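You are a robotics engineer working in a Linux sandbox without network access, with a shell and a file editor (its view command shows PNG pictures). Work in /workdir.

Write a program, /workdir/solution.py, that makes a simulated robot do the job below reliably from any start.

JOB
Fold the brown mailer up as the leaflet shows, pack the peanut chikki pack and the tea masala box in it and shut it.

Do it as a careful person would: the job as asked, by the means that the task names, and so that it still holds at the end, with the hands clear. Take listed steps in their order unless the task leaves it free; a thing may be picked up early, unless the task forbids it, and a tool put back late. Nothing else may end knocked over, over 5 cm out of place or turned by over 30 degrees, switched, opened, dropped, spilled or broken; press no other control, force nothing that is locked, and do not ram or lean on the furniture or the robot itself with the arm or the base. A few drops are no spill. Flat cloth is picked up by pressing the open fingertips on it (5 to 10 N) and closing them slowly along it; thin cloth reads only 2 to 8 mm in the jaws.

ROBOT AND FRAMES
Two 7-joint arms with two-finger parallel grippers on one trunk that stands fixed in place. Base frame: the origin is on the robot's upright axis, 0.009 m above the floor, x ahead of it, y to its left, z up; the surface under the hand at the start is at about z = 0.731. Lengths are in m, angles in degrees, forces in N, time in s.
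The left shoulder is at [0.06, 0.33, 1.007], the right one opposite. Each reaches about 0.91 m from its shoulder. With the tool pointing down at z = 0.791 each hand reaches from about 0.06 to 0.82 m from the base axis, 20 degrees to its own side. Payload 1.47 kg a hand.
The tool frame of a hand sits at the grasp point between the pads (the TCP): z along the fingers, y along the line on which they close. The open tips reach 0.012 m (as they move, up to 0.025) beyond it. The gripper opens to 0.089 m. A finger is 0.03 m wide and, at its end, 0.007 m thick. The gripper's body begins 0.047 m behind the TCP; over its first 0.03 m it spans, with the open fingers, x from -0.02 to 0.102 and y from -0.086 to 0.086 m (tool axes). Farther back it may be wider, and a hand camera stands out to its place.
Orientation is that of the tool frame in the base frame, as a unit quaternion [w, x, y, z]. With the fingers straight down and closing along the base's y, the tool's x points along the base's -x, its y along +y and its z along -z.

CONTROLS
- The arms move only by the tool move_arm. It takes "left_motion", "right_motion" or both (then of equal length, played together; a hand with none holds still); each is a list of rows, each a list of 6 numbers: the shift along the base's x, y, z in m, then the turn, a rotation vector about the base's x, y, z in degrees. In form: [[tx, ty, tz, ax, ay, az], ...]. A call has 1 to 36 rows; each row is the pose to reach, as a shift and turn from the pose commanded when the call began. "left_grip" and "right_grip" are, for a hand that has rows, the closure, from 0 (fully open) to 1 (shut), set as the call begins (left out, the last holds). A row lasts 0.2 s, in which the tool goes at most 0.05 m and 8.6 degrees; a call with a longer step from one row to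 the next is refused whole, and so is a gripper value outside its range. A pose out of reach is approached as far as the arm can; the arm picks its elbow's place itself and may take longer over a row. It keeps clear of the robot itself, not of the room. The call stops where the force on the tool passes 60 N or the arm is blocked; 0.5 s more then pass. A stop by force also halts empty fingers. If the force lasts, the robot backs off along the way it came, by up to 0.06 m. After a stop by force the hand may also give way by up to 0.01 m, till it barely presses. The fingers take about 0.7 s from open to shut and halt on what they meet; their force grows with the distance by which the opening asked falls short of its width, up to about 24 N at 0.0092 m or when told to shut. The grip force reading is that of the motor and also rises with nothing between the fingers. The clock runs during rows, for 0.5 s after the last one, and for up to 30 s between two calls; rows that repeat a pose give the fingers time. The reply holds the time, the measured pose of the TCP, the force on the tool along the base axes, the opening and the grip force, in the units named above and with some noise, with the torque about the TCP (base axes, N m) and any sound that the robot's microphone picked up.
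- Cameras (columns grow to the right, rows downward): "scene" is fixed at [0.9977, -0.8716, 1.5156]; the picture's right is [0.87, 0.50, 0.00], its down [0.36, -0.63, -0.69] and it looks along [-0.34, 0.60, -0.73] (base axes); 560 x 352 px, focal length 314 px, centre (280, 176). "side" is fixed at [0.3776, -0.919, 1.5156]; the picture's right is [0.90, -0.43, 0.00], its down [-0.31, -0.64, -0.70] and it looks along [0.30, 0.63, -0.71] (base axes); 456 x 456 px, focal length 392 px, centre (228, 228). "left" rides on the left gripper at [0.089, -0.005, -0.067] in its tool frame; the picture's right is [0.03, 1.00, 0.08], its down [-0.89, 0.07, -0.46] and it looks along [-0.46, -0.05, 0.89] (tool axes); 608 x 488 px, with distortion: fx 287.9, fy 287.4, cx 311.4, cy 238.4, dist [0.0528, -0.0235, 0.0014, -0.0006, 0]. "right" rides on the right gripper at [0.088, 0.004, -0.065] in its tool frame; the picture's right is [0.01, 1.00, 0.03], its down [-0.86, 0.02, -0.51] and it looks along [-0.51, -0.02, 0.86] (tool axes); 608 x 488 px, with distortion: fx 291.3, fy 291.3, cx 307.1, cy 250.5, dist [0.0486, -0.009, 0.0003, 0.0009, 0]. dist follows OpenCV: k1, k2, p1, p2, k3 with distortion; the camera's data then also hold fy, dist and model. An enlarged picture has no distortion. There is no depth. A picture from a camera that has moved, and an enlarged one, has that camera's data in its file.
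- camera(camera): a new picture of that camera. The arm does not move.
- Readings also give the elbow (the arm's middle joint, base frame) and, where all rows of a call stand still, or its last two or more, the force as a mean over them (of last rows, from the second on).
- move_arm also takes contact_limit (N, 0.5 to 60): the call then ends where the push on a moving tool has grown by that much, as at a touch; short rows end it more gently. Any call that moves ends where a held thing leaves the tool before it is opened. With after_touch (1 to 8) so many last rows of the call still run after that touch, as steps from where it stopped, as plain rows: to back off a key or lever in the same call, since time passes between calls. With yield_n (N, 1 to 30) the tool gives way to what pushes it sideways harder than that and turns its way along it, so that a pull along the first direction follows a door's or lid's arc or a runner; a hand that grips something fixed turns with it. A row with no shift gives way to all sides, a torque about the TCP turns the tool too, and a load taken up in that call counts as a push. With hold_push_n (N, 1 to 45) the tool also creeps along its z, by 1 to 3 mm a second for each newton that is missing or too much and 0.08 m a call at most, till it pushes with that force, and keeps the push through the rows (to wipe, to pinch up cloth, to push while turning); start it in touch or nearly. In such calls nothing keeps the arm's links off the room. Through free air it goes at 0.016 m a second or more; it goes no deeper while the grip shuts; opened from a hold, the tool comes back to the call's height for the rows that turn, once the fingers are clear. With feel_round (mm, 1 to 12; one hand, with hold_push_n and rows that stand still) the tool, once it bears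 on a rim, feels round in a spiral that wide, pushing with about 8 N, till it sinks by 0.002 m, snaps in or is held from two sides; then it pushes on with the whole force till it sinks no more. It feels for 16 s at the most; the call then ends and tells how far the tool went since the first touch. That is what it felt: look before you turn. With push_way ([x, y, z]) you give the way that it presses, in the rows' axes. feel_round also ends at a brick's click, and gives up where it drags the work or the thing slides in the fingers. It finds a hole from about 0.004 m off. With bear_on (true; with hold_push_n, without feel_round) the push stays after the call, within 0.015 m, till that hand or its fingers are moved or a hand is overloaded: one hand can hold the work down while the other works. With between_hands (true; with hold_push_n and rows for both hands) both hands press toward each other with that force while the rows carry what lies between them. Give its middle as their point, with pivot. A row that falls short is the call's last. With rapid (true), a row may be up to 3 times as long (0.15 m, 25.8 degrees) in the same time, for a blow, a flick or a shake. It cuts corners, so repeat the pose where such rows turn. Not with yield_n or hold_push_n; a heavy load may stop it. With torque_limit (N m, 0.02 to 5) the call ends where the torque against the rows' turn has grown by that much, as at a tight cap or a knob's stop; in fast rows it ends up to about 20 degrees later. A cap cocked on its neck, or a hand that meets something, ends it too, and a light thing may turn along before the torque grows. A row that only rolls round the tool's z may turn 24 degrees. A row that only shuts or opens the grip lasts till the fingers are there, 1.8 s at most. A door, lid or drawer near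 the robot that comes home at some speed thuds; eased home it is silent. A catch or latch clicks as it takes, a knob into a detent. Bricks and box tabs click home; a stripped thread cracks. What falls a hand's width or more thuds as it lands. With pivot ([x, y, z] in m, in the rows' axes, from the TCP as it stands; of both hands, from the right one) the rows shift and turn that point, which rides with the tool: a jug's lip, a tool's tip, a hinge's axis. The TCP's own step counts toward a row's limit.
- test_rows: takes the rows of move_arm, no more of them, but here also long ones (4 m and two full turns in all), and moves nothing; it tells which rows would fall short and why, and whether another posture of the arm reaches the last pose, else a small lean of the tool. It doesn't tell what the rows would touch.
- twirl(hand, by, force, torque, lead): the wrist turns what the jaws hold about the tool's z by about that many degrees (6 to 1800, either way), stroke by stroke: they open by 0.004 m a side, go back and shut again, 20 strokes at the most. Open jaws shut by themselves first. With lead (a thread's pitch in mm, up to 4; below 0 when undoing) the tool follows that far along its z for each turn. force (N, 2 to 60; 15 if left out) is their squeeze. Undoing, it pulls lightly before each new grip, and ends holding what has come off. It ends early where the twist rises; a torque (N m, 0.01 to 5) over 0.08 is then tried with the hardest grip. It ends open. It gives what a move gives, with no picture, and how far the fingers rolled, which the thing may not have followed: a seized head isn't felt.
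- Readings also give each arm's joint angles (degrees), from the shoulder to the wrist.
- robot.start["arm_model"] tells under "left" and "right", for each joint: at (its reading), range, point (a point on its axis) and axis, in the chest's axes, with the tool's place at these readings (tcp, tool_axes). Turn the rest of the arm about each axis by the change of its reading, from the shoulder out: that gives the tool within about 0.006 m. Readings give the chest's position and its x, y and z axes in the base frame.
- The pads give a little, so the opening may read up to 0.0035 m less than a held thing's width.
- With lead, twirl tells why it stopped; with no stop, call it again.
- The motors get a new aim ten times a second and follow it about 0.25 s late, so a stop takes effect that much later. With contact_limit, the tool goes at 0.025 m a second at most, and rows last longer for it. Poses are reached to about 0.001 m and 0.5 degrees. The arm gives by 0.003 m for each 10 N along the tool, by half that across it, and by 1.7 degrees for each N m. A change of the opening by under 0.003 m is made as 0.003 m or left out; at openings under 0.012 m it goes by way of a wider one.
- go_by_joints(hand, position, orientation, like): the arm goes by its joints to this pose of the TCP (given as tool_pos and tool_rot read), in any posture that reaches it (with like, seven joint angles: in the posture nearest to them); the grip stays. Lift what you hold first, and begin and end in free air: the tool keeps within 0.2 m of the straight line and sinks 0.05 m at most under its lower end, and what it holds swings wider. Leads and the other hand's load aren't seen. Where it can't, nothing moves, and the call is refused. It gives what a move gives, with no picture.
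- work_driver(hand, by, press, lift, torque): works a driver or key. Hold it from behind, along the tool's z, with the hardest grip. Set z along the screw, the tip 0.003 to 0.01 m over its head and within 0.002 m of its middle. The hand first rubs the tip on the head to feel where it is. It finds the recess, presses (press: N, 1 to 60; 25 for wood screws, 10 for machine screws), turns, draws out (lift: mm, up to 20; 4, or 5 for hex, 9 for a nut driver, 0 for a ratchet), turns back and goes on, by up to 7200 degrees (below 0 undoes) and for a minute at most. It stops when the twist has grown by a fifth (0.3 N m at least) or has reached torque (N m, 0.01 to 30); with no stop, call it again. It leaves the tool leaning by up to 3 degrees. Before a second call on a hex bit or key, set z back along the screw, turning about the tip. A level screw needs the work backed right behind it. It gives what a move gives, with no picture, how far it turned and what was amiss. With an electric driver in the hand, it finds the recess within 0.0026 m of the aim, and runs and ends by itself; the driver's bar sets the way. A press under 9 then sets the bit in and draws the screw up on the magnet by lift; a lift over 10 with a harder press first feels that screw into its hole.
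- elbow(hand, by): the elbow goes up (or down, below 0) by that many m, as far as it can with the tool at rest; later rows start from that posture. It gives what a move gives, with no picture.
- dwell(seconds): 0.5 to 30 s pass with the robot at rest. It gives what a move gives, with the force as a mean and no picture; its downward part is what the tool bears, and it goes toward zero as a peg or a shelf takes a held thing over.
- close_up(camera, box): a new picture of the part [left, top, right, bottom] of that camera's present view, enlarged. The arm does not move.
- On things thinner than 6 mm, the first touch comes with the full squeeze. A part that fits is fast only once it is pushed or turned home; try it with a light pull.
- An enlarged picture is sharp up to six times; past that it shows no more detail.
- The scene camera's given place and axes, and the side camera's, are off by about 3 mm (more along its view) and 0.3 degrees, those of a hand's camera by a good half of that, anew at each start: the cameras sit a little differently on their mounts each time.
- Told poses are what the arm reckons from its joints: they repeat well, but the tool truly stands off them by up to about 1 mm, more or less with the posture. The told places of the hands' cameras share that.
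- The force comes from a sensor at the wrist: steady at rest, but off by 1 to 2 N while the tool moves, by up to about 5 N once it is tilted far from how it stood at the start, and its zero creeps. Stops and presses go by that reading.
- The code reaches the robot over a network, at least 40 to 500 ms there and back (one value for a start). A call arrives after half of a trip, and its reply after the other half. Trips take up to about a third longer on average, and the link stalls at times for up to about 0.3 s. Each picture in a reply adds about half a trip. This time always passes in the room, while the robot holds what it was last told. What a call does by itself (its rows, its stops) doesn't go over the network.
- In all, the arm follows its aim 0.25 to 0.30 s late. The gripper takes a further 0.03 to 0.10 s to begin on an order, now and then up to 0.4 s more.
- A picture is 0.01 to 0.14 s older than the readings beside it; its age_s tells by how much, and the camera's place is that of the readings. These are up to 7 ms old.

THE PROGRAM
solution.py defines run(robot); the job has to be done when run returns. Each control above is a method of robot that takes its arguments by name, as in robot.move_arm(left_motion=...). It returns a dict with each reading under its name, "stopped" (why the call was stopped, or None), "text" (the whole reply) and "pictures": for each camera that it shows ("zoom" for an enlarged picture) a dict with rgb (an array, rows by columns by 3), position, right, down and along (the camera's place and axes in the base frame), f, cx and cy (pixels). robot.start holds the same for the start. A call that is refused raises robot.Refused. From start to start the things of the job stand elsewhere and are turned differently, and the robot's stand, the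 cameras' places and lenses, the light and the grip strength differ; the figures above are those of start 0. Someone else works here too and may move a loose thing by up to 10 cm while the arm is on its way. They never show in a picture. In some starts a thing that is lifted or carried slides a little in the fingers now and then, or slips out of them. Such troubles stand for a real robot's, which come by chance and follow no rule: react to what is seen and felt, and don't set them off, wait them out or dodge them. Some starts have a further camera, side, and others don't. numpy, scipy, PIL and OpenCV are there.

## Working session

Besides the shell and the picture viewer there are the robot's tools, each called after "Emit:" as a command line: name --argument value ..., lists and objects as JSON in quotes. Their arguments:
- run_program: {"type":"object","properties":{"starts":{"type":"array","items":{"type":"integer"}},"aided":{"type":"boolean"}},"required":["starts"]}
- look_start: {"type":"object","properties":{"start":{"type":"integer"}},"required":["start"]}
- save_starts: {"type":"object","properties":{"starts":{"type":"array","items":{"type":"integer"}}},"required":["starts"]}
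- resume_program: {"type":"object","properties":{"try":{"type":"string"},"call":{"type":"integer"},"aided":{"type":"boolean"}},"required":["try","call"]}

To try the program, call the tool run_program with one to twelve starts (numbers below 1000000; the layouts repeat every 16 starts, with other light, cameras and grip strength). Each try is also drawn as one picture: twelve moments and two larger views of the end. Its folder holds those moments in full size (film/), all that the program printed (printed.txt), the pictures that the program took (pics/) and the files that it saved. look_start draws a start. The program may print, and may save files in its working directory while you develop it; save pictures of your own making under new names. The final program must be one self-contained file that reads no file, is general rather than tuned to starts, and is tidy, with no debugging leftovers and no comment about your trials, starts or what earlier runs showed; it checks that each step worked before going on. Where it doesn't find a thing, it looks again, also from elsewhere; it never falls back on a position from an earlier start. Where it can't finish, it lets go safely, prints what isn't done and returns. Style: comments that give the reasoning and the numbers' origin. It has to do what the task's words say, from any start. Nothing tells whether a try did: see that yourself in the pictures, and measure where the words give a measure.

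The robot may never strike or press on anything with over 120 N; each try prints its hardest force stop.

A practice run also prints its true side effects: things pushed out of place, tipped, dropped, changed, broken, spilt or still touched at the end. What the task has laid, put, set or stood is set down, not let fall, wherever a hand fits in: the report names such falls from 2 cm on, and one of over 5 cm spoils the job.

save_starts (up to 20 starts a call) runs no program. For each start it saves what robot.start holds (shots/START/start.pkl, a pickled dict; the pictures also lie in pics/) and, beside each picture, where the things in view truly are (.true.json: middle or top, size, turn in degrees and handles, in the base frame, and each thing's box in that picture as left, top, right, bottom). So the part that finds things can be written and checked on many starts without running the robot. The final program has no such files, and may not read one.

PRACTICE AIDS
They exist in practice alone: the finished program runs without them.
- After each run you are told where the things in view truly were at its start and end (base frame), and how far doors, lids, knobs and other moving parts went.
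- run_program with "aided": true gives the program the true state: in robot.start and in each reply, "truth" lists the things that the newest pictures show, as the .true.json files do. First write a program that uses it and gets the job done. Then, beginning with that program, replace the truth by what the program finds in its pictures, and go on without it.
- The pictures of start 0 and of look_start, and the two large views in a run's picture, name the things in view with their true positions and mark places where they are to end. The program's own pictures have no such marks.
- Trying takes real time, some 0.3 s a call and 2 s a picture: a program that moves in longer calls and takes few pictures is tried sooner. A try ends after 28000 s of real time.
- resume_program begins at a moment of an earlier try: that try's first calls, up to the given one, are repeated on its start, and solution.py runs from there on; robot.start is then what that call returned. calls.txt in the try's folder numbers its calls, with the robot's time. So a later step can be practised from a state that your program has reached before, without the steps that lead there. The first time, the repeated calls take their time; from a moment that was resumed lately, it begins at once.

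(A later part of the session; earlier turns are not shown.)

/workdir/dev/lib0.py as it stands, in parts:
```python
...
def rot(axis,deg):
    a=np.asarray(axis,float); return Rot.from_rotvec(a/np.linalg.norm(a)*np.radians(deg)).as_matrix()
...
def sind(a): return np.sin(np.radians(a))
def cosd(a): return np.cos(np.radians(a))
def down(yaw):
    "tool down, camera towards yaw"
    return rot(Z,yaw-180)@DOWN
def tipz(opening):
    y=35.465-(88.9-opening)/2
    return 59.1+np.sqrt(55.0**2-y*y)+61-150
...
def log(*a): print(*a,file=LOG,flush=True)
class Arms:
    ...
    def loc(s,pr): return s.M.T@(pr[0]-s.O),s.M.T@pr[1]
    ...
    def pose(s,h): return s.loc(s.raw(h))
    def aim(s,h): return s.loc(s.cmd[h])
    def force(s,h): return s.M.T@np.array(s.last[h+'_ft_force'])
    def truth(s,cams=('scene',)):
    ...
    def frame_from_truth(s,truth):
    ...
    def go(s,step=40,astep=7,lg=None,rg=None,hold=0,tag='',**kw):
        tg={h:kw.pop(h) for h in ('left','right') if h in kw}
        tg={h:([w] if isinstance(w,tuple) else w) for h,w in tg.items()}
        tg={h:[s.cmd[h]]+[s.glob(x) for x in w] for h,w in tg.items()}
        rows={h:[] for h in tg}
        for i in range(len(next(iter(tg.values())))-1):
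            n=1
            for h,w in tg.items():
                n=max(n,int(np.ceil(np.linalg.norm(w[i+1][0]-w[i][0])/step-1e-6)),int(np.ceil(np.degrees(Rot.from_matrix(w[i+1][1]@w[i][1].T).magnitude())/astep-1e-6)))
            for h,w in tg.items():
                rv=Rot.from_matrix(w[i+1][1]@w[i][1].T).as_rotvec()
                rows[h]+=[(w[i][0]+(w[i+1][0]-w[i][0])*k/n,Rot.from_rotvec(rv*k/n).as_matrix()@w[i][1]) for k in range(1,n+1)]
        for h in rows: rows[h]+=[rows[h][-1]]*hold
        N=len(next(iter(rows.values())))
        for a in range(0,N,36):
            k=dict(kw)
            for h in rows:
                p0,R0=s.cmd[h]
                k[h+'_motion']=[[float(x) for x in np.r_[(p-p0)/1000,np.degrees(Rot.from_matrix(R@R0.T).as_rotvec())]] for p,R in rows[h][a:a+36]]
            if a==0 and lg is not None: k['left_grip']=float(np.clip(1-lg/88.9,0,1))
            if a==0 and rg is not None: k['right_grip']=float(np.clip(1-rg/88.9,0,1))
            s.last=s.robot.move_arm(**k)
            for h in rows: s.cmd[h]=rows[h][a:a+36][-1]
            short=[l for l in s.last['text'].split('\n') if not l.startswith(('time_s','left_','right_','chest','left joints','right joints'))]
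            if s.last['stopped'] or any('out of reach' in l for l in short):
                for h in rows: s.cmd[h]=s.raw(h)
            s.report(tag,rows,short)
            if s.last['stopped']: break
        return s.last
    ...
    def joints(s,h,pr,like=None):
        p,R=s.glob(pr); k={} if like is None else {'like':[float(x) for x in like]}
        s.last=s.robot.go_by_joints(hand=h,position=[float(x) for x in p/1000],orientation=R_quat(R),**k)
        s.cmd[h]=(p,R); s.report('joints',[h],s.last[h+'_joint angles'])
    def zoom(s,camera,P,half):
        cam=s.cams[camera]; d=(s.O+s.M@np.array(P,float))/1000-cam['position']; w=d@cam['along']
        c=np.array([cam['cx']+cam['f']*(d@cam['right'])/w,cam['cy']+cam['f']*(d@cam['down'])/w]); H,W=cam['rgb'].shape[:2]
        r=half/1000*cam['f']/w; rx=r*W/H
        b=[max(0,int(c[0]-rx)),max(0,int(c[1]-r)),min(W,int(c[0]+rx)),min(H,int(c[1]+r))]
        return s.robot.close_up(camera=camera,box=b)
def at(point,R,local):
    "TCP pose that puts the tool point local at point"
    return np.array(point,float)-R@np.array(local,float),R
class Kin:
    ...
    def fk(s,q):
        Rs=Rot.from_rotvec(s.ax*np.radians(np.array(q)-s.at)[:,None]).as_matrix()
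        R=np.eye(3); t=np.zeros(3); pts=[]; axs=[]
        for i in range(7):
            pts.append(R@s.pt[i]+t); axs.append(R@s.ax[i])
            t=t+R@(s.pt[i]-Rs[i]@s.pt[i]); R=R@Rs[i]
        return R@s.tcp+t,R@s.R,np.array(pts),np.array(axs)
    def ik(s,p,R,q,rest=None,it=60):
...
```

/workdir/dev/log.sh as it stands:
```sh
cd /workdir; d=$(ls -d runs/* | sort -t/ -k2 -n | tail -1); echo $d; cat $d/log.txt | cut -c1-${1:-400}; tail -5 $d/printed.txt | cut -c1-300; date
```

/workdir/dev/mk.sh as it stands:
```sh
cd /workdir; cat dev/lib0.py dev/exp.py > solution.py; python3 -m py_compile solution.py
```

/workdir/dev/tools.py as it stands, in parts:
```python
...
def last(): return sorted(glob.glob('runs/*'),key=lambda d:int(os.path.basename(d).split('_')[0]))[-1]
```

View /workdir/dev/a.png

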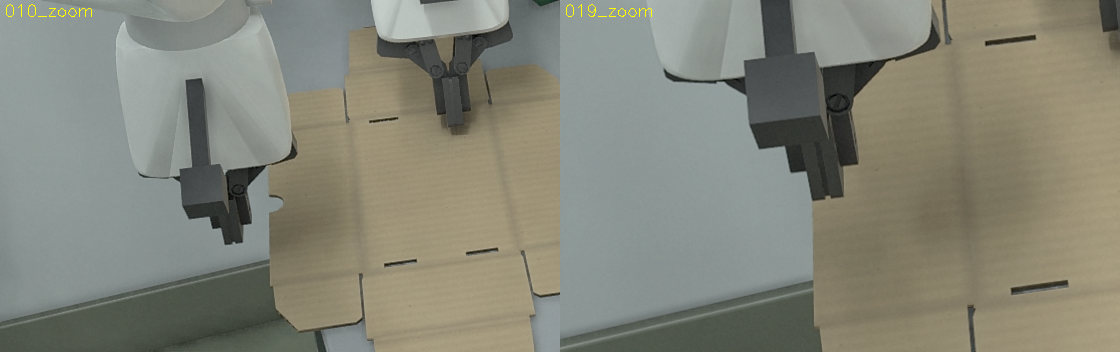

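```bash
cd /workdir; cat >> dev/lib0.py <<'EOF'
def begin(robot):
    A=Arms(robot); A.frame_from_truth(robot.start['truth']); A.cams=robot.start['pictures']
    for h,sg in (('left',1),('right',-1)):
        K=Kin(robot.start['arm_model'][h]); pr=(np.array([480,sg*300,1030.]),down(sg*90))
        q,e=K.ik(*pr,[0,0,0,100,0,90,90],rest=0)
        A.joints(h,A.loc(pr),q)
    return A
def shift(A,h,d,**k):
    p,R=A.aim(h); return A.go(**{h:(p+np.array(d,float),R)},**k)
def touch(A,h,d,lim=2.5,step=0.7,tag='touch'):
    shift(A,h,d,step=max(step,np.linalg.norm(d)/35.9),contact_limit=lim,tag=None)
    shift(A,h,[0,0,0],hold=2,tag=tag)
    return A.pose(h)[0],A.force(h)
EOF
sed -i "s/            s.report(tag,rows,short)/            if tag is not None: s.report(tag,rows,[x[:110] for x in short])/" dev/lib0.py
cat > dev/exp.py <<'EOF'
def run(robot):
    A=begin(robot)
    RL=down(90); RR=down(-90); T=tipz(0)
    A.go(left=([20,60,T+12],RL),right=([90,-170,T+12],RR),lg=0,rg=0,tag=None)
    touch(A,'left',[0,0,-15],tag='card top')
    for i in range(4): shift(A,'left',[0,0,-1.2],hold=2)
    touch(A,'right',[0,0,-15],tag='table'); shift(A,'right',[0,0,-1],hold=2); shift(A,'right',[0,0,12],tag=None)
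    A.go(right=([0,-130,T+12],RR),tag=None); touch(A,'right',[0,0,-15],tag='card'); shift(A,'right',[0,0,-1],hold=2); shift(A,'right',[0,0,15],tag=None)
    A.go(right=([-135,-70,T+15],RR),tag=None)
    for w in (1,0,-1,-2,-4,-7,-12,-20,-35):
        A.go(right=([-135 if w<-5 else -129,-70,T+w],RR),tag=None); touch(A,'right',[16,0,0],tag='back w=%g'%w); A.go(right=([-135,-70,T+w],RR),tag=None)
    RR=down(0)
    A.go(right=([-145,-70,T+15],RR),tag=None,astep=8)
    for w in (1,0,-2,-6):
        A.go(right=([-138,-70,T+w],RR),tag=None); touch(A,'right',[12,0,0],tag='side w=%g'%w); A.go(right=([-138,-70,T+w],RR),tag=None)
    RR=down(-90)
    A.go(right=([-145,-70,T+15],RR),tag=None,astep=8)
    P=lambda u,w: at([u,-70,w],RR,[0,-6,T])
    A.go(right=P(-123,-4),hold=2)
    touch(A,'right',[12,0,0],lim=3)
    u0=A.aim('right')[0][0]+6; log('edge at',u0)
    L=-54-u0
    arc=lambda a,r=L: P(-54-r*cosd(a),-4+r*sind(a))
    A.go(right=[arc(a) for a in (2,4,6)],hold=3,tag='6'); A.truth()
    A.go(right=[arc(a) for a in (9,12,16,20)],hold=3,tag='20'); A.truth()
    A.go(right=[arc(a) for a in (25,30,35,40,45)],hold=3,tag='45'); A.truth()
    A.zoom('scene',[-100,-50,40],70)
    A.go(right=P(-135,45),hold=3); A.truth()
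    for top in (70,90,110,130,150):
        r=45
        arc=lambda a: P(-54-r*cosd(a)-1.5*sind(a),1.5+r*sind(a)-1.5*cosd(a))
        if top<90: w=[P(-135,3),P(-115,6),P(-105,20),P(-54-63*cosd(top)-1.5,45)]
        else: w=[P(-135,8),P(-110,15),P(-75,45)]+[arc(a) for a in range(90,top+1,10)]
        A.go(right=w,step=10,hold=3,tag='to %d'%top); A.truth()
        p=A.aim('right')[0]
        A.go(right=[P(p[0]+7-30,70),P(-135,70)],step=20,hold=3); A.truth()
    robot.dwell(seconds=20); A.truth()
EOF
sh dev/mk.sh
```

```text
(no output)
```

Emit:
run_program --starts '[2]' --aided true

```text
start 2: the program ran to its end; ended at 226 s after 107 calls; force stops 0; side effects: parcel is still touched; picture: runs/006_start2/film.png
truly, at the start (base frame, m): brown mailer middle [0.557, 0.119, 0.751], turned -94.0 degrees; peanut chikki pack middle [0.634, -0.141, 0.759], turned -95.0 degrees; brown mailer inside top [0.561, 0.119, 0.753], turned -94.0 degrees; tea masala box middle [0.699, 0.386, 0.76], turned -72.0 degrees; brown mailer right front ear middle [0.464, 0.012, 0.751], turned to -0.0 degrees (shut 90.0, open 0.0); brown mailer right inner wall middle [0.542, -0.074, 0.751], turned to 0.0 degrees (shut 90.0, open 0.0); brown mailer right wall top middle [0.545, -0.04, 0.751], turned to 0.0 degrees (shut 90.0, open 0.0); brown mailer right outer wall middle [0.547, -0.005, 0.751], turned to -0.0 degrees (shut 90.0, open 0.0); brown mailer front wall middle [0.472, 0.126, 0.751], turned to -0.0 degrees (shut 90.0, open 0.0); brown mailer right back ear middle [0.632, 0.0, 0.751], turned to 0.0 degrees (shut 90.0, open 0.0); brown mailer left front ear middle [0.481, 0.239, 0.751], turned to -0.0 degrees (shut 90.0, open 0.0); brown mailer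 left inner wall middle [0.571, 0.313, 0.751], turned to 0.0 degrees (shut 90.0, open 0.0); brown mailer left wall top middle [0.568, 0.279, 0.751], turned to 0.0 degrees (shut 90.0, open 0.0); brown mailer left outer wall middle [0.566, 0.244, 0.751], turned to -0.0 degrees (shut 90.0, open 0.0); brown mailer back wall middle [0.642, 0.113, 0.751], turned to -0.0 degrees (shut 90.0, open 0.0); brown mailer right lid wing middle [0.718, 0.002, 0.751], turned to 0.0 degrees (shut 90.0, open 0.0)
truly, at the end (base frame, m): brown mailer middle [0.567, 0.119, 0.751], turned -93.0 degrees; peanut chikki pack middle [0.634, -0.141, 0.759], turned -95.0 degrees; brown mailer inside top [0.571, 0.119, 0.753], turned -93.0 degrees; tea masala box middle [0.699, 0.386, 0.76], turned -72.0 degrees; brown mailer left outer wall middle [0.573, 0.244, 0.751], turned to 0.0 degrees (shut 90.0, open 0.0); brown mailer left back ear middle [0.656, 0.229, 0.751], turned to 0.0 degrees (shut 90.0, open 0.0); brown mailer back wall middle [0.652, 0.115, 0.751], turned to -0.0 degrees (shut 90.0, open 0.0); brown mailer left wall top middle [0.574, 0.279, 0.751], turned to -0.0 degrees (shut 90.0, open 0.0); brown mailer left front ear middle [0.488, 0.237, 0.751], turned to 0.0 degrees (shut 90.0, open 0.0); brown mailer front wall middle [0.482, 0.124, 0.751], turned to 0.0 degrees (shut 90.0, open 0.0); brown mailer right front ear middle [0.477, 0.01, 0.751], turned to 0.0 degrees (shut 90.0, open 0.0); brown mailer left inner wall middle [0.576, 0.313, 0.751], turned to 0.0 degrees (shut 90.0, open 0.0); brown mailer left lid wing middle [0.741, 0.216, 0.751], turned to 0.0 degrees (shut 90.0, open 0.0); brown mailer lid middle [0.736, 0.111, 0.751], turned to 0.0 degrees (shut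 90.0, open 0.0); brown mailer right outer wall middle [0.561, -0.005, 0.751], turned to 0.0 degrees (shut 90.0, open 0.0); brown mailer right back ear middle [0.645, 0.002, 0.751], turned to 0.0 degrees (shut 90.0, open 0.0)
truly, parts that move: brown mailer right front ear turns from 90 (shut) to 0 (open) degrees: -0 at the start, -0 to -0 on the way, 0 at the end; brown mailer right inner wall turns from 90 (shut) to 0 (open) degrees: 0 at the start, 0 to 0 on the way, -0 at the end; brown mailer right wall top turns from 90 (shut) to 0 (open) degrees: 0 at the start, 0 to 0 on the way, 0 at the end; brown mailer right outer wall turns from 90 (shut) to 0 (open) degrees: -0 at the start, -0 to -0 on the way, 0 at the end; brown mailer front wall turns from 90 (shut) to 0 (open) degrees: -0 at the start, -0.1 to -0 on the way, 0 at the end; brown mailer right back ear turns from 90 (shut) to 0 (open) degrees: 0 at the start, 0 to 0 on the way, 0 at the end; brown mailer left front ear turns from 90 (shut) to 0 (open) degrees: -0 at the start, -0 to -0 on the way, 0 at the end; brown mailer left inner wall turns from 90 (shut) to 0 (open) degrees: 0 at the start, 0 to 0 on the way, 0 at the end
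```

```bash
sh /workdir/dev/log.sh
```

```text
runs/006_start2
frame [556.6 119.1 749.8] -4.266312638914611
#2 joints t2 l [-89.5 174.9 279.4] F[ 0.1  0.  -0.1] o88.7 [4.0, -11.0, 0.2, 118.4, -0.2, 72.7, 94.1]
#3 joints t8 r [ -45.7 -423.6  280.8] F[0.1 0.  0. ] o88.7 [4.9, -11.3, -0.9, 118.6, 0.0, 72.6, 94.2]
#6 card top t16 l [19.8 60.1 27.7] F[0.2 0.2 0.4] o0.0 
#7  t17 l [19.8 60.1 27.6] F[-0.4 -0.   2.5] o0.0 
#8  t19 l [19.8 60.  27.5] F[-1.4  0.3  4.7] o0.0 
#9  t20 l [19.9 60.  27.5] F[-2.3  0.5  6.6] o0.0 
#10  t21 l [19.9 60.  27.4] F[-4.4  0.9 10.3] o0.0 
#12 table t28 r [  90.2 -170.4   24.6] F[-0.1 -0.   2. ] o0.0 
#13  t30 r [  90.2 -170.4   24.6] F[-1.2 -0.7  4.1] o0.0 
#17 card t37 r [   0.8 -129.5   27.5] F[-0.   0.4  0.6] o0.0 
#18  t38 r [   0.8 -129.5   27.4] F[-0.6 -0.1  2.9] o0.0 
#23 back w=1 t46 r [-122.1  -69.7   25.6] F[0.7 0.3 1.7] o0.0 
#27 back w=0 t54 r [-113.4  -70.3   23.8] F[0.2 0.1 0.3] o0.0 
#31 back w=-1 t63 r [-113.2  -70.5   22.6] F[ 0.  -0.1  0.3] o0.0 
#35 back w=-2 t71 r [-113.6  -70.1   21.7] F[-0.   0.2 -0.1] o0.0 
#39 back w=-4 t80 r [-112.6  -70.6   19.8] F[-0.   0.5  0.2] o0.0 
#43 back w=-7 t88 r [-119.5  -70.4   16.8] F[-0.   0.3  0.3] o0.0 
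#47 back w=-12 t96 r [-119.1  -70.4   11.1] F[0.2 0.  0.1] o0.0 
#51 back w=-20 t104 r [-119.3  -70.5    3.5] F[-0.   0.2  0. ] o0.0 
#55 back w=-35 t113 r [-119.3  -70.6  -11.3] F[0.3 0.  0.2] o0.0 
#60 side w=1 t123 r [-126.2  -70.8   24.2] F[0.2 0.1 0.3] o0.0 
#64 side w=0 t131 r [-126.1  -70.1   23.4] F[ 0.3 -0.1  0.4] o0.0 
#68 side w=-2 t138 r [-126.6  -70.6   21.5] F[-0.1 -0.   0.2] o0.0 
#72 side w=-6 t145 r [-126.2  -70.7   17.8] F[ 0.  -0.1  0.2] o0.0 
#75  t150 r [-129.5  -70.4   19.2] F[0.1 0.  0. ] o0.0 
#77 touch t156 r [-117.3  -70.6   19.9] F[-0.2  0.2  0.2] o0.0 
edge at -111.00000000000006
#78 6 t158 r [-116.3  -70.8   25.4] F[-0.2  0.2  0.1] o0.0 
   TRUTH  | base (array([10.4,  0.7,  1.2]), -93.0, 0)
#80 20 t160 r [-113.6  -70.6   38.9] F[0.2 0.2 0.1] o0.0 
   TRUTH  | base (array([10.4,  0.7,  1.2]), -93.0, 0)
#82 45 t163 r [-100.3  -70.6   59.5] F[-0.   0.4  0. ] o0.0 
   TRUTH  | base (array([10.4,  0.7,  1.2]), -93.0, 0)
#85  t165 r [-140.9  -70.8   68.3] F[0.2 0.3 0. ] o0.0 
   TRUTH  | base (array([10.4,  0.7,  1.2]), -93.0, 0)
#87 to 70 t169 r [-83.1 -70.7  68.4] F[ 0.  -0.1  0.1] o0.0 
   TRUTH  | base (array([10.4,  0.7,  1.2]), -93.0, 0)
#89  t172 r [-141.   -70.3   93.4] F[0.1 0.1 0. ] o0.0 
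   TRUTH  | base (array([10.4,  0.7,  1.2]), -93.0, 0)
#91 to 90 t176 r [-61.5 -70.8  69.6] F[0.2 0.  0. ] o0.0 
   TRUTH  | base (array([10.4,  0.7,  1.2]), -93.0, 0)
#93  t179 r [-141.1  -70.3   93.5] F[ 0.2  0.2 -0.1] o0.0 
   TRUTH  | base (array([10.4,  0.7,  1.2]), -93.0, 0)
#95 to 110 t184 r [-46.1 -70.6  67.3] F[0.3 0.1 0.1] o0.0 
   TRUTH  | base (array([10.4,  0.7,  1.2]), -93.0, 0)
#97  t187 r [-140.5  -70.9   93. ] F[0.2 0.1 0. ] o0.0 
   TRUTH  | base (array([10.4,  0.7,  1.2]), -93.0, 0)
#99 to 130 t192 r [-32.5 -70.5  60. ] F[0.1 0.1 0. ] o0.0 
   TRUTH  | base (array([10.4,  0.7,  1.2]), -93.0, 0)
#101  t195 r [-141.3  -70.7   93.5] F[ 0.2 -0.1  0. ] o0.0 
   TRUTH  | base (array([10.4,  0.7,  1.2]), -93.0, 0)
#103 to 150 t202 r [-22.  -70.5  48. ] F[ 0.3 -0.2 -0.1] o0.0 
   TRUTH  | base (array([10.4,  0.7,  1.2]), -93.0, 0)
#105  t205 r [-140.9  -70.1   93. ] F[ 0.2  0.  -0.1] o0.0 
   TRUTH  | base (array([10.4,  0.7,  1.2]), -93.0, 0)
   TRUTH  | base (array([10.4,  0.7,  1.2]), -93.0, 0)
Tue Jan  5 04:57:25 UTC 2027
```

```bash
cd /workdir; sed -i "s/if tag is not None: s.report(tag,rows,/if tag is not None: s.report(tag,('left','right'),/" dev/lib0.py
cat > dev/exp.py <<'EOF'
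def run(robot):
    A=begin(robot)
    RL=down(90); RR=down(-90); T=24.6
    A.go(left=([20,60,T+12],RL),right=([-135,-50,T+15],RR),lg=0,rg=0,tag=None)
    A.go(left=([20,60,T+3],RL))
    A.go(left=([18,60,T+3],RL),hold=8,hold_push_n=25,bear_on=True,tag='bear'); log(A.last['text'])
    for w in (-6,0.5):
        A.go(right=([-135,-50,T+w],RR),tag=None)
        for u in (-125,-123.5,-122.5,-121.5,-120.5):
            A.go(right=([u,-50,T+w],RR),hold=2,tag='w%g u%g'%(w,u))
        A.go(right=([-135,-50,T+w],RR),tag=None); A.truth()
    P=lambda u,w: at([u,-50,w],RR,[0,-6,T])
    A.go(right=P(-129,-6),tag=None)
    L=60.5
    arc=lambda a,r=L: P(-54-r*cosd(a),-6+r*sind(a))
    A.go(right=arc(0),hold=2,step=3)
    A.go(right=[arc(a) for a in (2,4,6)],hold=3,tag='6'); A.truth()
    A.go(right=[arc(a) for a in (9,12,16,20)],hold=3,tag='20'); th=A.truth()
    if th['front wall']['now']<5: return
    A.go(right=[arc(a) for a in (25,30,35,40,45)],hold=3,tag='45'); A.truth()
    A.zoom('scene',[-100,-50,40],70)
    A.go(right=P(-135,45),hold=3); A.truth()
    for top in (70,90,110,130,150):
        r=45
        arc=lambda a: P(-54-r*cosd(a)-1.5*sind(a),1.5+r*sind(a)-1.5*cosd(a))
        if top<90: w=[P(-135,-5),P(-115,-3),P(-112,10),P(-105,25),P(-54-63*cosd(top)-1.5,45)]
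        else: w=[P(-135,8),P(-110,15),P(-75,45)]+[arc(a) for a in range(90,top+1,10)]
        A.go(right=w,step=10,hold=3,tag='to %d'%top); A.truth()
        p=A.aim('right')[0]
        A.go(right=[P(p[0]+7-30,70),P(-135,70)],step=20,hold=3,tag=None); A.truth()
    robot.dwell(seconds=20); A.truth()
EOF
sh dev/mk.sh
```

```text
(no output)
```

Emit:
run_program --starts '[2]' --aided true

```text
start 2: the program ran to its end; ended at 40 s after 27 calls; force stops 0; side effects: parcel is still touched; picture: runs/007_start2/film.png
truly, at the start (base frame, m): brown mailer middle [0.557, 0.119, 0.751], turned -94.0 degrees; peanut chikki pack middle [0.634, -0.141, 0.759], turned -95.0 degrees; brown mailer inside top [0.561, 0.119, 0.753], turned -94.0 degrees; tea masala box middle [0.699, 0.386, 0.76], turned -72.0 degrees; brown mailer right front ear middle [0.464, 0.012, 0.751], turned to -0.0 degrees (shut 90.0, open 0.0); brown mailer right inner wall middle [0.542, -0.074, 0.751], turned to 0.0 degrees (shut 90.0, open 0.0); brown mailer right wall top middle [0.545, -0.04, 0.751], turned to 0.0 degrees (shut 90.0, open 0.0); brown mailer right outer wall middle [0.547, -0.005, 0.751], turned to -0.0 degrees (shut 90.0, open 0.0); brown mailer front wall middle [0.472, 0.126, 0.751], turned to -0.0 degrees (shut 90.0, open 0.0); brown mailer right back ear middle [0.632, 0.0, 0.751], turned to 0.0 degrees (shut 90.0, open 0.0); brown mailer left front ear middle [0.481, 0.239, 0.751], turned to -0.0 degrees (shut 90.0, open 0.0); brown mailer left inner wall middle [0.571, 0.313, 0.751], turned to 0.0 degrees (shut 90.0, open 0.0); brown mailer left wall top middle [0.568, 0.279, 0.751], turned to 0.0 degrees (shut 90.0, open 0.0); brown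 mailer left outer wall middle [0.566, 0.244, 0.751], turned to -0.0 degrees (shut 90.0, open 0.0); brown mailer back wall middle [0.642, 0.113, 0.751], turned to -0.0 degrees (shut 90.0, open 0.0); brown mailer right lid wing middle [0.718, 0.002, 0.751], turned to 0.0 degrees (shut 90.0, open 0.0)
truly, at the end (base frame, m): brown mailer middle [0.562, 0.118, 0.751], turned -93.0 degrees; peanut chikki pack middle [0.634, -0.141, 0.759], turned -95.0 degrees; brown mailer inside top [0.566, 0.118, 0.753], turned -93.0 degrees; tea masala box middle [0.699, 0.386, 0.76], turned -72.0 degrees; brown mailer front wall middle [0.477, 0.122, 0.751], turned to -0.0 degrees (shut 90.0, open 0.0); brown mailer left outer wall middle [0.568, 0.243, 0.751], turned to 0.0 degrees (shut 90.0, open 0.0); brown mailer right front ear middle [0.472, 0.009, 0.751], turned to 0.0 degrees (shut 90.0, open 0.0); brown mailer left back ear middle [0.652, 0.227, 0.751], turned to 0.0 degrees (shut 90.0, open 0.0); brown mailer back wall middle [0.648, 0.114, 0.751], turned to 0.0 degrees (shut 90.0, open 0.0); brown mailer left wall top middle [0.57, 0.278, 0.751], turned to -0.0 degrees (shut 90.0, open 0.0); brown mailer left front ear middle [0.484, 0.236, 0.751], turned to 0.0 degrees (shut 90.0, open 0.0); brown mailer left inner wall middle [0.572, 0.312, 0.751], turned to -0.0 degrees (shut 90.0, open 0.0); brown mailer right outer wall middle [0.556, -0.007, 0.751], turned to 0.0 degrees (shut 90.0, open 0.0); brown mailer left lid wing middle [0.737, 0.214, 0.751], turned to 0.0 degrees (shut 90.0, open 0.0); brown mailer lid middle [0.731, 0.109, 0.751], turned to -0.0 degrees (shut 90.0, open 0.0); brown mailer right wall top middle [0.554, -0.042, 0.751], turned to 0.0 degrees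 (shut 90.0, open 0.0)
truly, parts that move: brown mailer right front ear turns from 90 (shut) to 0 (open) degrees: -0 at the start, -0 to -0 on the way, 0 at the end; brown mailer right inner wall turns from 90 (shut) to 0 (open) degrees: 0 at the start, 0 to 0 on the way, 0 at the end; brown mailer right wall top turns from 90 (shut) to 0 (open) degrees: 0 at the start, 0 to 0 on the way, 0 at the end; brown mailer right outer wall turns from 90 (shut) to 0 (open) degrees: -0 at the start, -0 to -0 on the way, 0 at the end; brown mailer front wall turns from 90 (shut) to 0 (open) degrees: -0 at the start, -0 to 3.7 on the way, -0 at the end; brown mailer right back ear turns from 90 (shut) to 0 (open) degrees: 0 at the start, 0 to 0 on the way, 0 at the end; brown mailer left front ear turns from 90 (shut) to 0 (open) degrees: -0 at the start, -0 to -0 on the way, 0 at the end; brown mailer left inner wall turns from 90 (shut) to 0 (open) degrees: 0 at the start, 0 to 0 on the way, -0 at the end
```

```bash
sh /workdir/dev/log.sh | grep -v '^left_\|^right_\|^chest'
```

```text
runs/007_start2
frame [556.6 119.1 749.8] -4.266312638914611
#2 joints t2 l [-89.2 174.  280. ] F[0.4 0.2 0.1] o88.7 [3.0, -10.9, 1.1, 118.2, 0.1, 72.8, 93.9]
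#3 joints t8 r [ -45.  -424.   280.2] F[0.5 0.2 0.2] o88.7 [4.9, -11.2, -0.9, 118.5, 0.0, 72.6, 93.9]
#5  t12 l [20.3 59.7 28. ] F[ 0.3 -0.3 -0.1] o0.0 r [-134.2  -50.3   40.6] F[0.3 0.  0.1] o0.0 
#6 bear t15 l [19.9 60.  26.8] F[-9.7  2.6 24.9] o0.0 r [-135.1  -50.6   40. ] F[-0.1 -0.   0.1] o0.0 
time_s: 14.8
left joints allow a turn about the tool's z of: [310.0, -100.0]
#8 w-6 u-125 t18 l [21.3 59.7 26.9] F[-8.3  1.9 25.1] o0.0 r [-127.3  -50.    18. ] F[-2.6  0.3  0.6] o0.0 
#9 w-6 u-123.5 t19 l [22.1 59.5 27. ] F[-6.7  1.7 23.9] o0.0 r [-126.2  -49.9   18. ] F[-4.9 -1.1  1.5] o0.0 
#10 w-6 u-122.5 t20 l [22.5 59.4 27. ] F[-5.7  1.5 23.2] o0.0 r [-125.4  -50.3   18. ] F[-4.8 -1.2  0.7] o0.0 
#11 w-6 u-121.5 t22 l [22.5 59.4 27. ] F[-4.8  2.3 24.3] o0.0 r [-125.2  -50.4   18. ] F[-6.2 -1.9  2.6] o0.0 
#12 w-6 u-120.5 t23 l [22.9 59.8 27.1] F[-4.8  2.2 24.1] o0.0 r [-124.5  -49.9   17.8] F[-7.6 -3.4  2.7] o0.0 
   TRUTH  | base (array([ 4.5, -0.8,  1.2]), -93.0, 0)
#16 w0.5 u-125 t26 l [23.  59.8 27.1] F[-5.   2.1 24.5] o0.0 r [-124.6  -50.2   25.6] F[0.3 0.4 0. ] o0.0 
#17 w0.5 u-123.5 t28 l [23.  59.8 27.1] F[-4.9  2.1 24.4] o0.0 r [-123.1  -49.9   24.9] F[0.1 0.1 0.1] o0.0 
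#18 w0.5 u-122.5 t29 l [23.  59.8 27.1] F[-4.8  2.2 24.5] o0.0 r [-122.6  -50.2   25.3] F[0.1 0.3 0.2] o0.0 
#19 w0.5 u-121.5 t30 l [23.1 59.8 27.1] F[-4.7  2.2 24.5] o0.0 r [-120.8  -49.7   25.2] F[0.2 0.1 0.2] o0.0 
#20 w0.5 u-120.5 t31 l [23.1 59.8 27.1] F[-4.9  2.1 24.4] o0.0 r [-120.3  -49.8   24.8] F[0.4 0.3 0.5] o0.0 
   TRUTH  | base (array([ 4.5, -0.8,  1.2]), -93.0, 0)
#24  t35 l [23.2 59.7 27.1] F[-4.3  2.  23.8] o0.0 r [-124.2  -50.2   18.5] F[-6.3 -2.   2.4] o0.0 
#25 6 t37 l [23.4 59.7 27.1] F[-3.9  1.9 23.7] o0.0 r [-123.3  -50.6   22.5] F[-5.4 -2.1 -0.6] o0.0 
   TRUTH fw=4 | base (array([ 5.5, -0.7,  1.2]), -93.0, 0)
#27 20 t40 l [23.4 59.5 27. ] F[-3.6  1.6 23.7] o0.0 r [-116.9  -49.7   39.4] F[0.2 0.1 0.2] o0.0 
   TRUTH  | base (array([ 5.5, -0.7,  1.2]), -93.0, 0)
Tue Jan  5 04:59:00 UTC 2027
```

```bash
cd /workdir; cat >> dev/lib0.py <<'EOF'
MODEL=None
def kin(A,h):
    m={'at': [97.48, -28.65, -75.25, 111.2, -28.37, 78.32, -149.74], 'range': [[-175.0, 175.0], [-116.0, 118.0], [-175.0, 175.0], [-3.0, 181.0], [-175.0, 175.0], [-95.0, 178.0], [-175.0, 175.0]], 'point': [[0.06, -0.33, 0.0], [0.06, -0.33, 0.0], [0.0783, -0.4693, 0.2571], [0.1271, -0.451, 0.2635], [0.4468, -0.3058, 0.2606], [0.4468, -0.3058, 0.2606], [0.5123, -0.2675, 0.1635]], 'axis': [[0.0, 0.0, 1.0], [-0.9915, -0.1302, 0.0], [0.0624, -0.4754, 0.8776], [-0.3629, 0.8083, 0.4636], [0.8442, 0.4958, -0.2036], [-0.5068, 0.8621, -0.0019], [0.0, -0.0022, -1.0]], 'tcp': [0.5123, -0.2679, 0.0137], 'tool_axes': [[-1.0, -0.0033, 0.0], [-0.0032, 1.0, -0.0022], [0.0, -0.0022, -1.0]]}
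    if h=='left': m={'at': [49.91, -13.77, -22.99, 122.29, -5.65, 70.5, -150.57], 'range': m['range'], 'point': [[0.06, 0.33, 0.0], [0.06, 0.33, 0.0], [0.0151, 0.3833, 0.2846], [0.061, 0.3606, 0.2961], [0.3684, 0.1961, 0.2545], [0.3684, 0.1961, 0.2545], [0.4347, 0.1588, 0.1575]], 'axis': [[0.0, 0.0, -1.0], [0.765, 0.644, 0.0], [0.1533, -0.1821, -0.9713], [0.46, 0.883, -0.0929], [-0.8212, 0.4629, 0.3336], [0.491, 0.8712, -0.0001], [-0.0002, 0.0002, 1.0]], 'tcp': [0.4347, 0.1588, 0.0077], 'tool_axes': [[-1.0, -0.0003, -0.0002], [-0.0003, 1.0, -0.0002], [0.0002, -0.0002, -1.0]]}
    return Kin(m)
def compliance(A,h):
    p,R,pts,axs=kin(A,h).fk(A.last[h+'_joint angles']); J=np.cross(axs,p+R[:,2]*20-pts).T/1000
    C=J@np.diag(1/np.array([1500,1500,1000,1000,1000,800,800.]))@J.T*1000+R@np.diag([.15,.15,.3])@R.T
    return A.M.T@C@A.M
def press(A,h,F,n=2):
    for i in range(n):
        shift(A,h,-compliance(A,h)@(np.array(F)-A.force(h))*0.9,step=4,hold=2,tag='press'); log('   off',A.pose(h)[0]-A.aim(h)[0],'model',compliance(A,h)@A.force(h))
EOF
cat > dev/exp.py <<'EOF'
def run(robot):
    A=begin(robot)
    RL=down(90); RR=rot(Y,-8)@down(-90); T=24.6; o=60
    P=lambda u,w: at([u,-50,w],RR,[0,o/2,tipz(o)-0.5])
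    A.go(left=([20,60,T+12],RL),right=P(-125,20),lg=0,rg=o,tag=None)
    A.go(left=([20,60,T+3],RL),right=P(-122,1),hold=2)
    press(A,'left',[0,0,25])
    for u in (-118,-116.5,-115,-114):
        A.go(right=P(u,1),hold=2,tag='u%g'%u)
    L=60
    arc=lambda a,r=L: P(-54-r*cosd(a),1+r*sind(a))
    A.go(right=[arc(a) for a in (2,4,6)],hold=3,tag='6'); A.truth()
    A.go(right=[arc(a) for a in (9,12,16,20)],hold=3,tag='20'); th=A.truth()
    A.zoom('scene',[-100,-50,20],50)
    if th['front wall']['now']<5: return
    A.go(right=[arc(a) for a in (25,30,35,40,45)],hold=3,tag='45'); A.truth()
    A.go(right=P(-135,48),hold=3); A.truth()
    for top in (70,90,110,130,150):
        r=50
        arc=lambda a: P(-54-r*cosd(a)-1.5*sind(a),1.5+r*sind(a)-1.5*cosd(a))
        if top<90: w=[P(-190,45),P(-190,1),P(-150,1),P(-115,1),P(-110,12),P(-103,25),P(-54-63*cosd(top)-1.5,52)]
        else: w=[P(-180,70),P(-180,8),P(-110,15),P(-85,45)]+[arc(a) for a in range(90,top+1,10)]
        if top==70:
            RR=rot(Y,-35)@down(-90); w=[P(-135,48),P(-125,1)]+w[3:]
        else: w=[P(-135,70),P(-125,20)]+w[3:]
        A.go(right=w,step=10,hold=3,tag='to %d'%top); A.truth()
        p=A.aim('right')[0]+RR@[0,o/2,tipz(o)]
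        A.go(right=[P(p[0]-30,70),P(-135,70)],step=20,hold=3,tag='off'); A.truth()
    robot.dwell(seconds=20); A.truth()
EOF
sh dev/mk.sh
```

```text
(no output)
```

Emit:
run_program --starts '[2]' --aided true

```text
start 2: the program ran to its end; ended at 25 s after 15 calls; force stops 0; side effects: parcel is still touched; picture: runs/008_start2/film.png
truly, at the start (base frame, m): brown mailer middle [0.557, 0.119, 0.751], turned -94.0 degrees; peanut chikki pack middle [0.634, -0.141, 0.759], turned -95.0 degrees; brown mailer inside top [0.561, 0.119, 0.753], turned -94.0 degrees; tea masala box middle [0.699, 0.386, 0.76], turned -72.0 degrees; brown mailer right front ear middle [0.464, 0.012, 0.751], turned to -0.0 degrees (shut 90.0, open 0.0); brown mailer right inner wall middle [0.542, -0.074, 0.751], turned to 0.0 degrees (shut 90.0, open 0.0); brown mailer right wall top middle [0.545, -0.04, 0.751], turned to 0.0 degrees (shut 90.0, open 0.0); brown mailer right outer wall middle [0.547, -0.005, 0.751], turned to -0.0 degrees (shut 90.0, open 0.0); brown mailer front wall middle [0.472, 0.126, 0.751], turned to -0.0 degrees (shut 90.0, open 0.0); brown mailer right back ear middle [0.632, 0.0, 0.751], turned to 0.0 degrees (shut 90.0, open 0.0); brown mailer left front ear middle [0.481, 0.239, 0.751], turned to -0.0 degrees (shut 90.0, open 0.0); brown mailer left inner wall middle [0.571, 0.313, 0.751], turned to 0.0 degrees (shut 90.0, open 0.0); brown mailer left wall top middle [0.568, 0.279, 0.751], turned to 0.0 degrees (shut 90.0, open 0.0); brown mailer left outer wall middle [0.566, 0.244, 0.751], turned to -0.0 degrees (shut 90.0, open 0.0); brown mailer back wall middle [0.642, 0.113, 0.751], turned to -0.0 degrees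 (shut 90.0, open 0.0); brown mailer right lid wing middle [0.718, 0.002, 0.751], turned to 0.0 degrees (shut 90.0, open 0.0)
truly, at the end (base frame, m): brown mailer middle [0.557, 0.119, 0.751], turned -94.0 degrees; peanut chikki pack middle [0.634, -0.141, 0.759], turned -95.0 degrees; brown mailer inside top [0.561, 0.119, 0.753], turned -94.0 degrees; tea masala box middle [0.699, 0.386, 0.76], turned -72.0 degrees; brown mailer front wall middle [0.472, 0.125, 0.751], turned to 0.0 degrees (shut 90.0, open 0.0); brown mailer left outer wall middle [0.566, 0.244, 0.751], turned to 0.0 degrees (shut 90.0, open 0.0); brown mailer right front ear middle [0.465, 0.012, 0.751], turned to 0.0 degrees (shut 90.0, open 0.0); brown mailer left back ear middle [0.649, 0.227, 0.751], turned to 0.0 degrees (shut 90.0, open 0.0); brown mailer back wall middle [0.642, 0.113, 0.751], turned to 0.0 degrees (shut 90.0, open 0.0); brown mailer left wall top middle [0.568, 0.279, 0.751], turned to -0.0 degrees (shut 90.0, open 0.0); brown mailer left front ear middle [0.481, 0.239, 0.751], turned to 0.0 degrees (shut 90.0, open 0.0); brown mailer right outer wall middle [0.548, -0.006, 0.751], turned to 0.0 degrees (shut 90.0, open 0.0); brown mailer left inner wall middle [0.571, 0.313, 0.751], turned to -0.0 degrees (shut 90.0, open 0.0); brown mailer right wall top middle [0.546, -0.04, 0.751], turned to -0.0 degrees (shut 90.0, open 0.0); brown mailer left lid wing middle [0.734, 0.212, 0.751], turned to 0.0 degrees (shut 90.0, open 0.0); brown mailer lid middle [0.726, 0.107, 0.751], turned to -0.0 degrees (shut 90.0, open 0.0)
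truly, parts that move: brown mailer right front ear turns from 90 (shut) to 0 (open) degrees: -0 at the start, -0 to -0 on the way, 0 at the end; brown mailer right inner wall turns from 90 (shut) to 0 (open) degrees: 0 at the start, 0 to 0 on the way, 0 at the end; brown mailer right wall top turns from 90 (shut) to 0 (open) degrees: 0 at the start, 0 to 0 on the way, -0 at the end; brown mailer right outer wall turns from 90 (shut) to 0 (open) degrees: -0 at the start, -0 to -0 on the way, 0 at the end; brown mailer front wall turns from 90 (shut) to 0 (open) degrees: -0 at the start, -0 to 4.3 on the way, 0 at the end; brown mailer right back ear turns from 90 (shut) to 0 (open) degrees: 0 at the start, 0 to 0 on the way, 0 at the end; brown mailer left front ear turns from 90 (shut) to 0 (open) degrees: -0 at the start, -0 to -0 on the way, 0 at the end; brown mailer left inner wall turns from 90 (shut) to 0 (open) degrees: 0 at the start, 0 to 0 on the way, -0 at the end
```

```bash
sh /workdir/dev/log.sh | grep -v '^left_\|^right_\|^chest'
```

```text
runs/008_start2
frame [556.6 119.1 749.8] -4.266312638914611
#2 joints t2 l [-89.5 174.9 279.4] F[ 0.1  0.  -0.1] o88.7 [4.0, -11.0, 0.2, 118.4, -0.2, 72.7, 94.1]
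#3 joints t8 r [ -45.7 -423.6  280.8] F[0.1 0.  0. ] o88.7 [4.9, -11.3, -0.9, 118.6, 0.0, 72.6, 94.2]
#5  t12 l [19.5 59.9 27.8] F[ 0.4 -0.1 -0.1] o0.0 r [-95.3 -49.6  24.9] F[0.1 0.1 0. ] o60.0 
#6 press t14 l [19.5 60.1 26.9] F[-1.8  0.5 20.1] o0.0 r [-95.6 -49.8  25.2] F[0.3 0.1 0. ] o60.0 
   off [ 5.6 -1.2 13.4] model [ 4.7 -1.  12.1]
#7 press t15 l [19.4 60.2 26.9] F[-1.2  0.5 23.7] o0.0 r [-95.6 -49.8  25.3] F[-0.   0.1  0.1] o60.0 
   off [ 7.6 -1.6 16.6] model [ 6.  -1.1 14.6]
#8 u-118 t16 l [19.4 60.2 26.9] F[-1.1  0.5 23.9] o0.0 r [-91.5 -49.8  25.7] F[-0.1 -0.   0. ] o60.0 
#9 u-116.5 t18 l [19.4 60.2 26.9] F[-1.1  0.3 23.9] o0.0 r [-90.2 -50.3  25.8] F[0.1 0.3 0.3] o60.0 
#10 u-115 t19 l [19.4 60.2 26.9] F[-1.1  0.4 24. ] o0.0 r [-89.4 -49.9  25.7] F[-1.3  1.3  0.3] o60.0 
#11 u-114 t20 l [19.4 60.2 26.9] F[-0.9  0.3 23.7] o0.0 r [-89.1 -50.   25.6] F[-2.9  0.8  0.3] o60.5 
#12 6 t22 l [19.4 60.1 26.9] F[-0.8  0.4 23.7] o0.0 r [-88.8 -50.   30.5] F[-2.7 -0.3 -1.1] o60.5 
   TRUTH fw=4 | base (array([ 0.5, -0.1,  1.2]), -94.0, 0)
#14 20 t24 l [19.5 60.1 26.9] F[-1.   0.3 23.7] o0.0 r [-83.5 -50.3  46.2] F[0.1 0.3 0. ] o60.0 
   TRUTH  | base (array([ 0.5, -0.1,  1.2]), -94.0, 0)
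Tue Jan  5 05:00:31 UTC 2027
```

```bash
cd /workdir; sed -i 's/    return A.M.T@C@A.M/    return A.M.T@C@A.M*1.13/' dev/lib0.py; cat > dev/exp.py <<'EOF'
def run(robot):
    A=begin(robot)
    RL=down(90); RR=rot(Y,-50)@down(-90); T=24.6; o=60
    P=lambda u,w: at([u,-45,w],RR,[0,o/2,tipz(o)-0.5])
    A.go(left=([25,75,T+12],RL),right=P(-130,20),lg=0,rg=o,tag=None)
    A.go(left=([25,75,T+3],RL),right=P(-122,-18),hold=2,tag=None)
    press(A,'left',[0,0,28],n=1)
    A.go(right=P(-105,-18),hold=2)
    for u,w in ((-105,-8),(-105,-5),(-105,0),(-104,6),(-102,14),(-97,24),(-88,36)):
        A.go(right=P(u,w),hold=3,step=3); A.truth()
        if w in (6,24): 
            A.go(right=P(-112,-14),hold=2,step=6,tag=None); A.truth()
    A.zoom('scene',[-100,-50,20],70)
    A.go(right=P(-125,30),hold=3); A.truth()
    for top in (90,110,130,150):
        r=50
        arc=lambda a: P(-54-r*cosd(a)-1.5*sind(a),1.5+r*sind(a)-1.5*cosd(a))
        w=[P(-135,60),P(-125,8),P(-108,12)]+[arc(a) for a in range(30,top+1,10)]
        A.go(right=w,step=15,hold=3,tag='to %d'%top); A.truth()
        p=A.aim('right')[0]+RR@[0,o/2,tipz(o)]
        A.go(right=[arc(top-20),P(p[0]-30,70),P(-135,70)],step=15,hold=3,tag=None); A.truth()
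    robot.dwell(seconds=20); A.truth()
EOF
sh dev/mk.sh
```

```text
(no output)
```

Emit:
run_program --starts '[2]' --aided true

```text
start 2: the program ran to its end; ended at 98 s after 45 calls; force stops 0; side effects: parcel is still touched; picture: runs/009_start2/film.png
truly, at the start (base frame, m): brown mailer middle [0.557, 0.119, 0.751], turned -94.0 degrees; peanut chikki pack middle [0.634, -0.141, 0.759], turned -95.0 degrees; brown mailer inside top [0.561, 0.119, 0.753], turned -94.0 degrees; tea masala box middle [0.699, 0.386, 0.76], turned -72.0 degrees; brown mailer right front ear middle [0.464, 0.012, 0.751], turned to -0.0 degrees (shut 90.0, open 0.0); brown mailer right inner wall middle [0.542, -0.074, 0.751], turned to 0.0 degrees (shut 90.0, open 0.0); brown mailer right wall top middle [0.545, -0.04, 0.751], turned to 0.0 degrees (shut 90.0, open 0.0); brown mailer right outer wall middle [0.547, -0.005, 0.751], turned to -0.0 degrees (shut 90.0, open 0.0); brown mailer front wall middle [0.472, 0.126, 0.751], turned to -0.0 degrees (shut 90.0, open 0.0); brown mailer right back ear middle [0.632, 0.0, 0.751], turned to 0.0 degrees (shut 90.0, open 0.0); brown mailer left front ear middle [0.481, 0.239, 0.751], turned to -0.0 degrees (shut 90.0, open 0.0); brown mailer left inner wall middle [0.571, 0.313, 0.751], turned to 0.0 degrees (shut 90.0, open 0.0); brown mailer left wall top middle [0.568, 0.279, 0.751], turned to 0.0 degrees (shut 90.0, open 0.0); brown mailer left outer wall middle [0.566, 0.244, 0.751], turned to -0.0 degrees (shut 90.0, open 0.0); brown mailer back wall middle [0.642, 0.113, 0.751], turned to -0.0 degrees (shut 90.0, open 0.0); brown mailer right lid wing middle [0.718, 0.002, 0.751], turned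 to 0.0 degrees (shut 90.0, open 0.0)
truly, at the end (base frame, m): brown mailer middle [0.56, 0.118, 0.751], turned -92.0 degrees; peanut chikki pack middle [0.634, -0.141, 0.759], turned -95.0 degrees; brown mailer inside top [0.564, 0.118, 0.753], turned -92.0 degrees; tea masala box middle [0.699, 0.386, 0.76], turned -72.0 degrees; brown mailer left outer wall middle [0.565, 0.243, 0.751], turned to 0.0 degrees (shut 90.0, open 0.0); brown mailer left back ear middle [0.649, 0.228, 0.751], turned to 0.3 degrees (shut 90.0, open 0.0); brown mailer left wall top middle [0.567, 0.277, 0.751], turned to -0.0 degrees (shut 90.0, open 0.0); brown mailer left front ear middle [0.502, 0.234, 0.78], turned to -1.0 degrees (shut 90.0, open 0.0); brown mailer back wall middle [0.646, 0.114, 0.751], turned to 0.0 degrees (shut 90.0, open 0.0); brown mailer front wall middle [0.497, 0.12, 0.781], turned to 73.1 degrees (shut 90.0, open 0.0); brown mailer left inner wall middle [0.568, 0.312, 0.751], turned to -0.0 degrees (shut 90.0, open 0.0); brown mailer right front ear middle [0.493, 0.007, 0.78], turned to -1.0 degrees (shut 90.0, open 0.0); brown mailer left lid wing middle [0.734, 0.216, 0.751], turned to 0.3 degrees (shut 90.0, open 0.0); brown mailer lid middle [0.73, 0.111, 0.751], turned to -0.0 degrees (shut 90.0, open 0.0); brown mailer right outer wall middle [0.555, -0.007, 0.751], turned to 0.0 degrees (shut 90.0, open 0.0); brown mailer right back ear middle [0.64, 0.001, 0.751], turned to 0.0 degrees (shut 90.0, open 0.0)
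truly, parts that move: brown mailer right front ear turns from 90 (shut) to 0 (open) degrees: -0 at the start, -5.1 to -0 on the way, -1 at the end; brown mailer right inner wall turns from 90 (shut) to 0 (open) degrees: 0 at the start, 0 to 0 on the way, 0 at the end; brown mailer right wall top turns from 90 (shut) to 0 (open) degrees: 0 at the start, 0 to 0 on the way, 0 at the end; brown mailer right outer wall turns from 90 (shut) to 0 (open) degrees: -0 at the start, -0 to -0 on the way, 0 at the end; brown mailer front wall turns from 90 (shut) to 0 (open) degrees: -0 at the start, -0 to 137.4 on the way, 73.1 at the end; brown mailer right back ear turns from 90 (shut) to 0 (open) degrees: 0 at the start, 0 to 0 on the way, 0 at the end; brown mailer left front ear turns from 90 (shut) to 0 (open) degrees: -0 at the start, -5.1 to -0 on the way, -1 at the end; brown mailer left inner wall turns from 90 (shut) to 0 (open) degrees: 0 at the start, 0 to 0 on the way, -0 at the end
```

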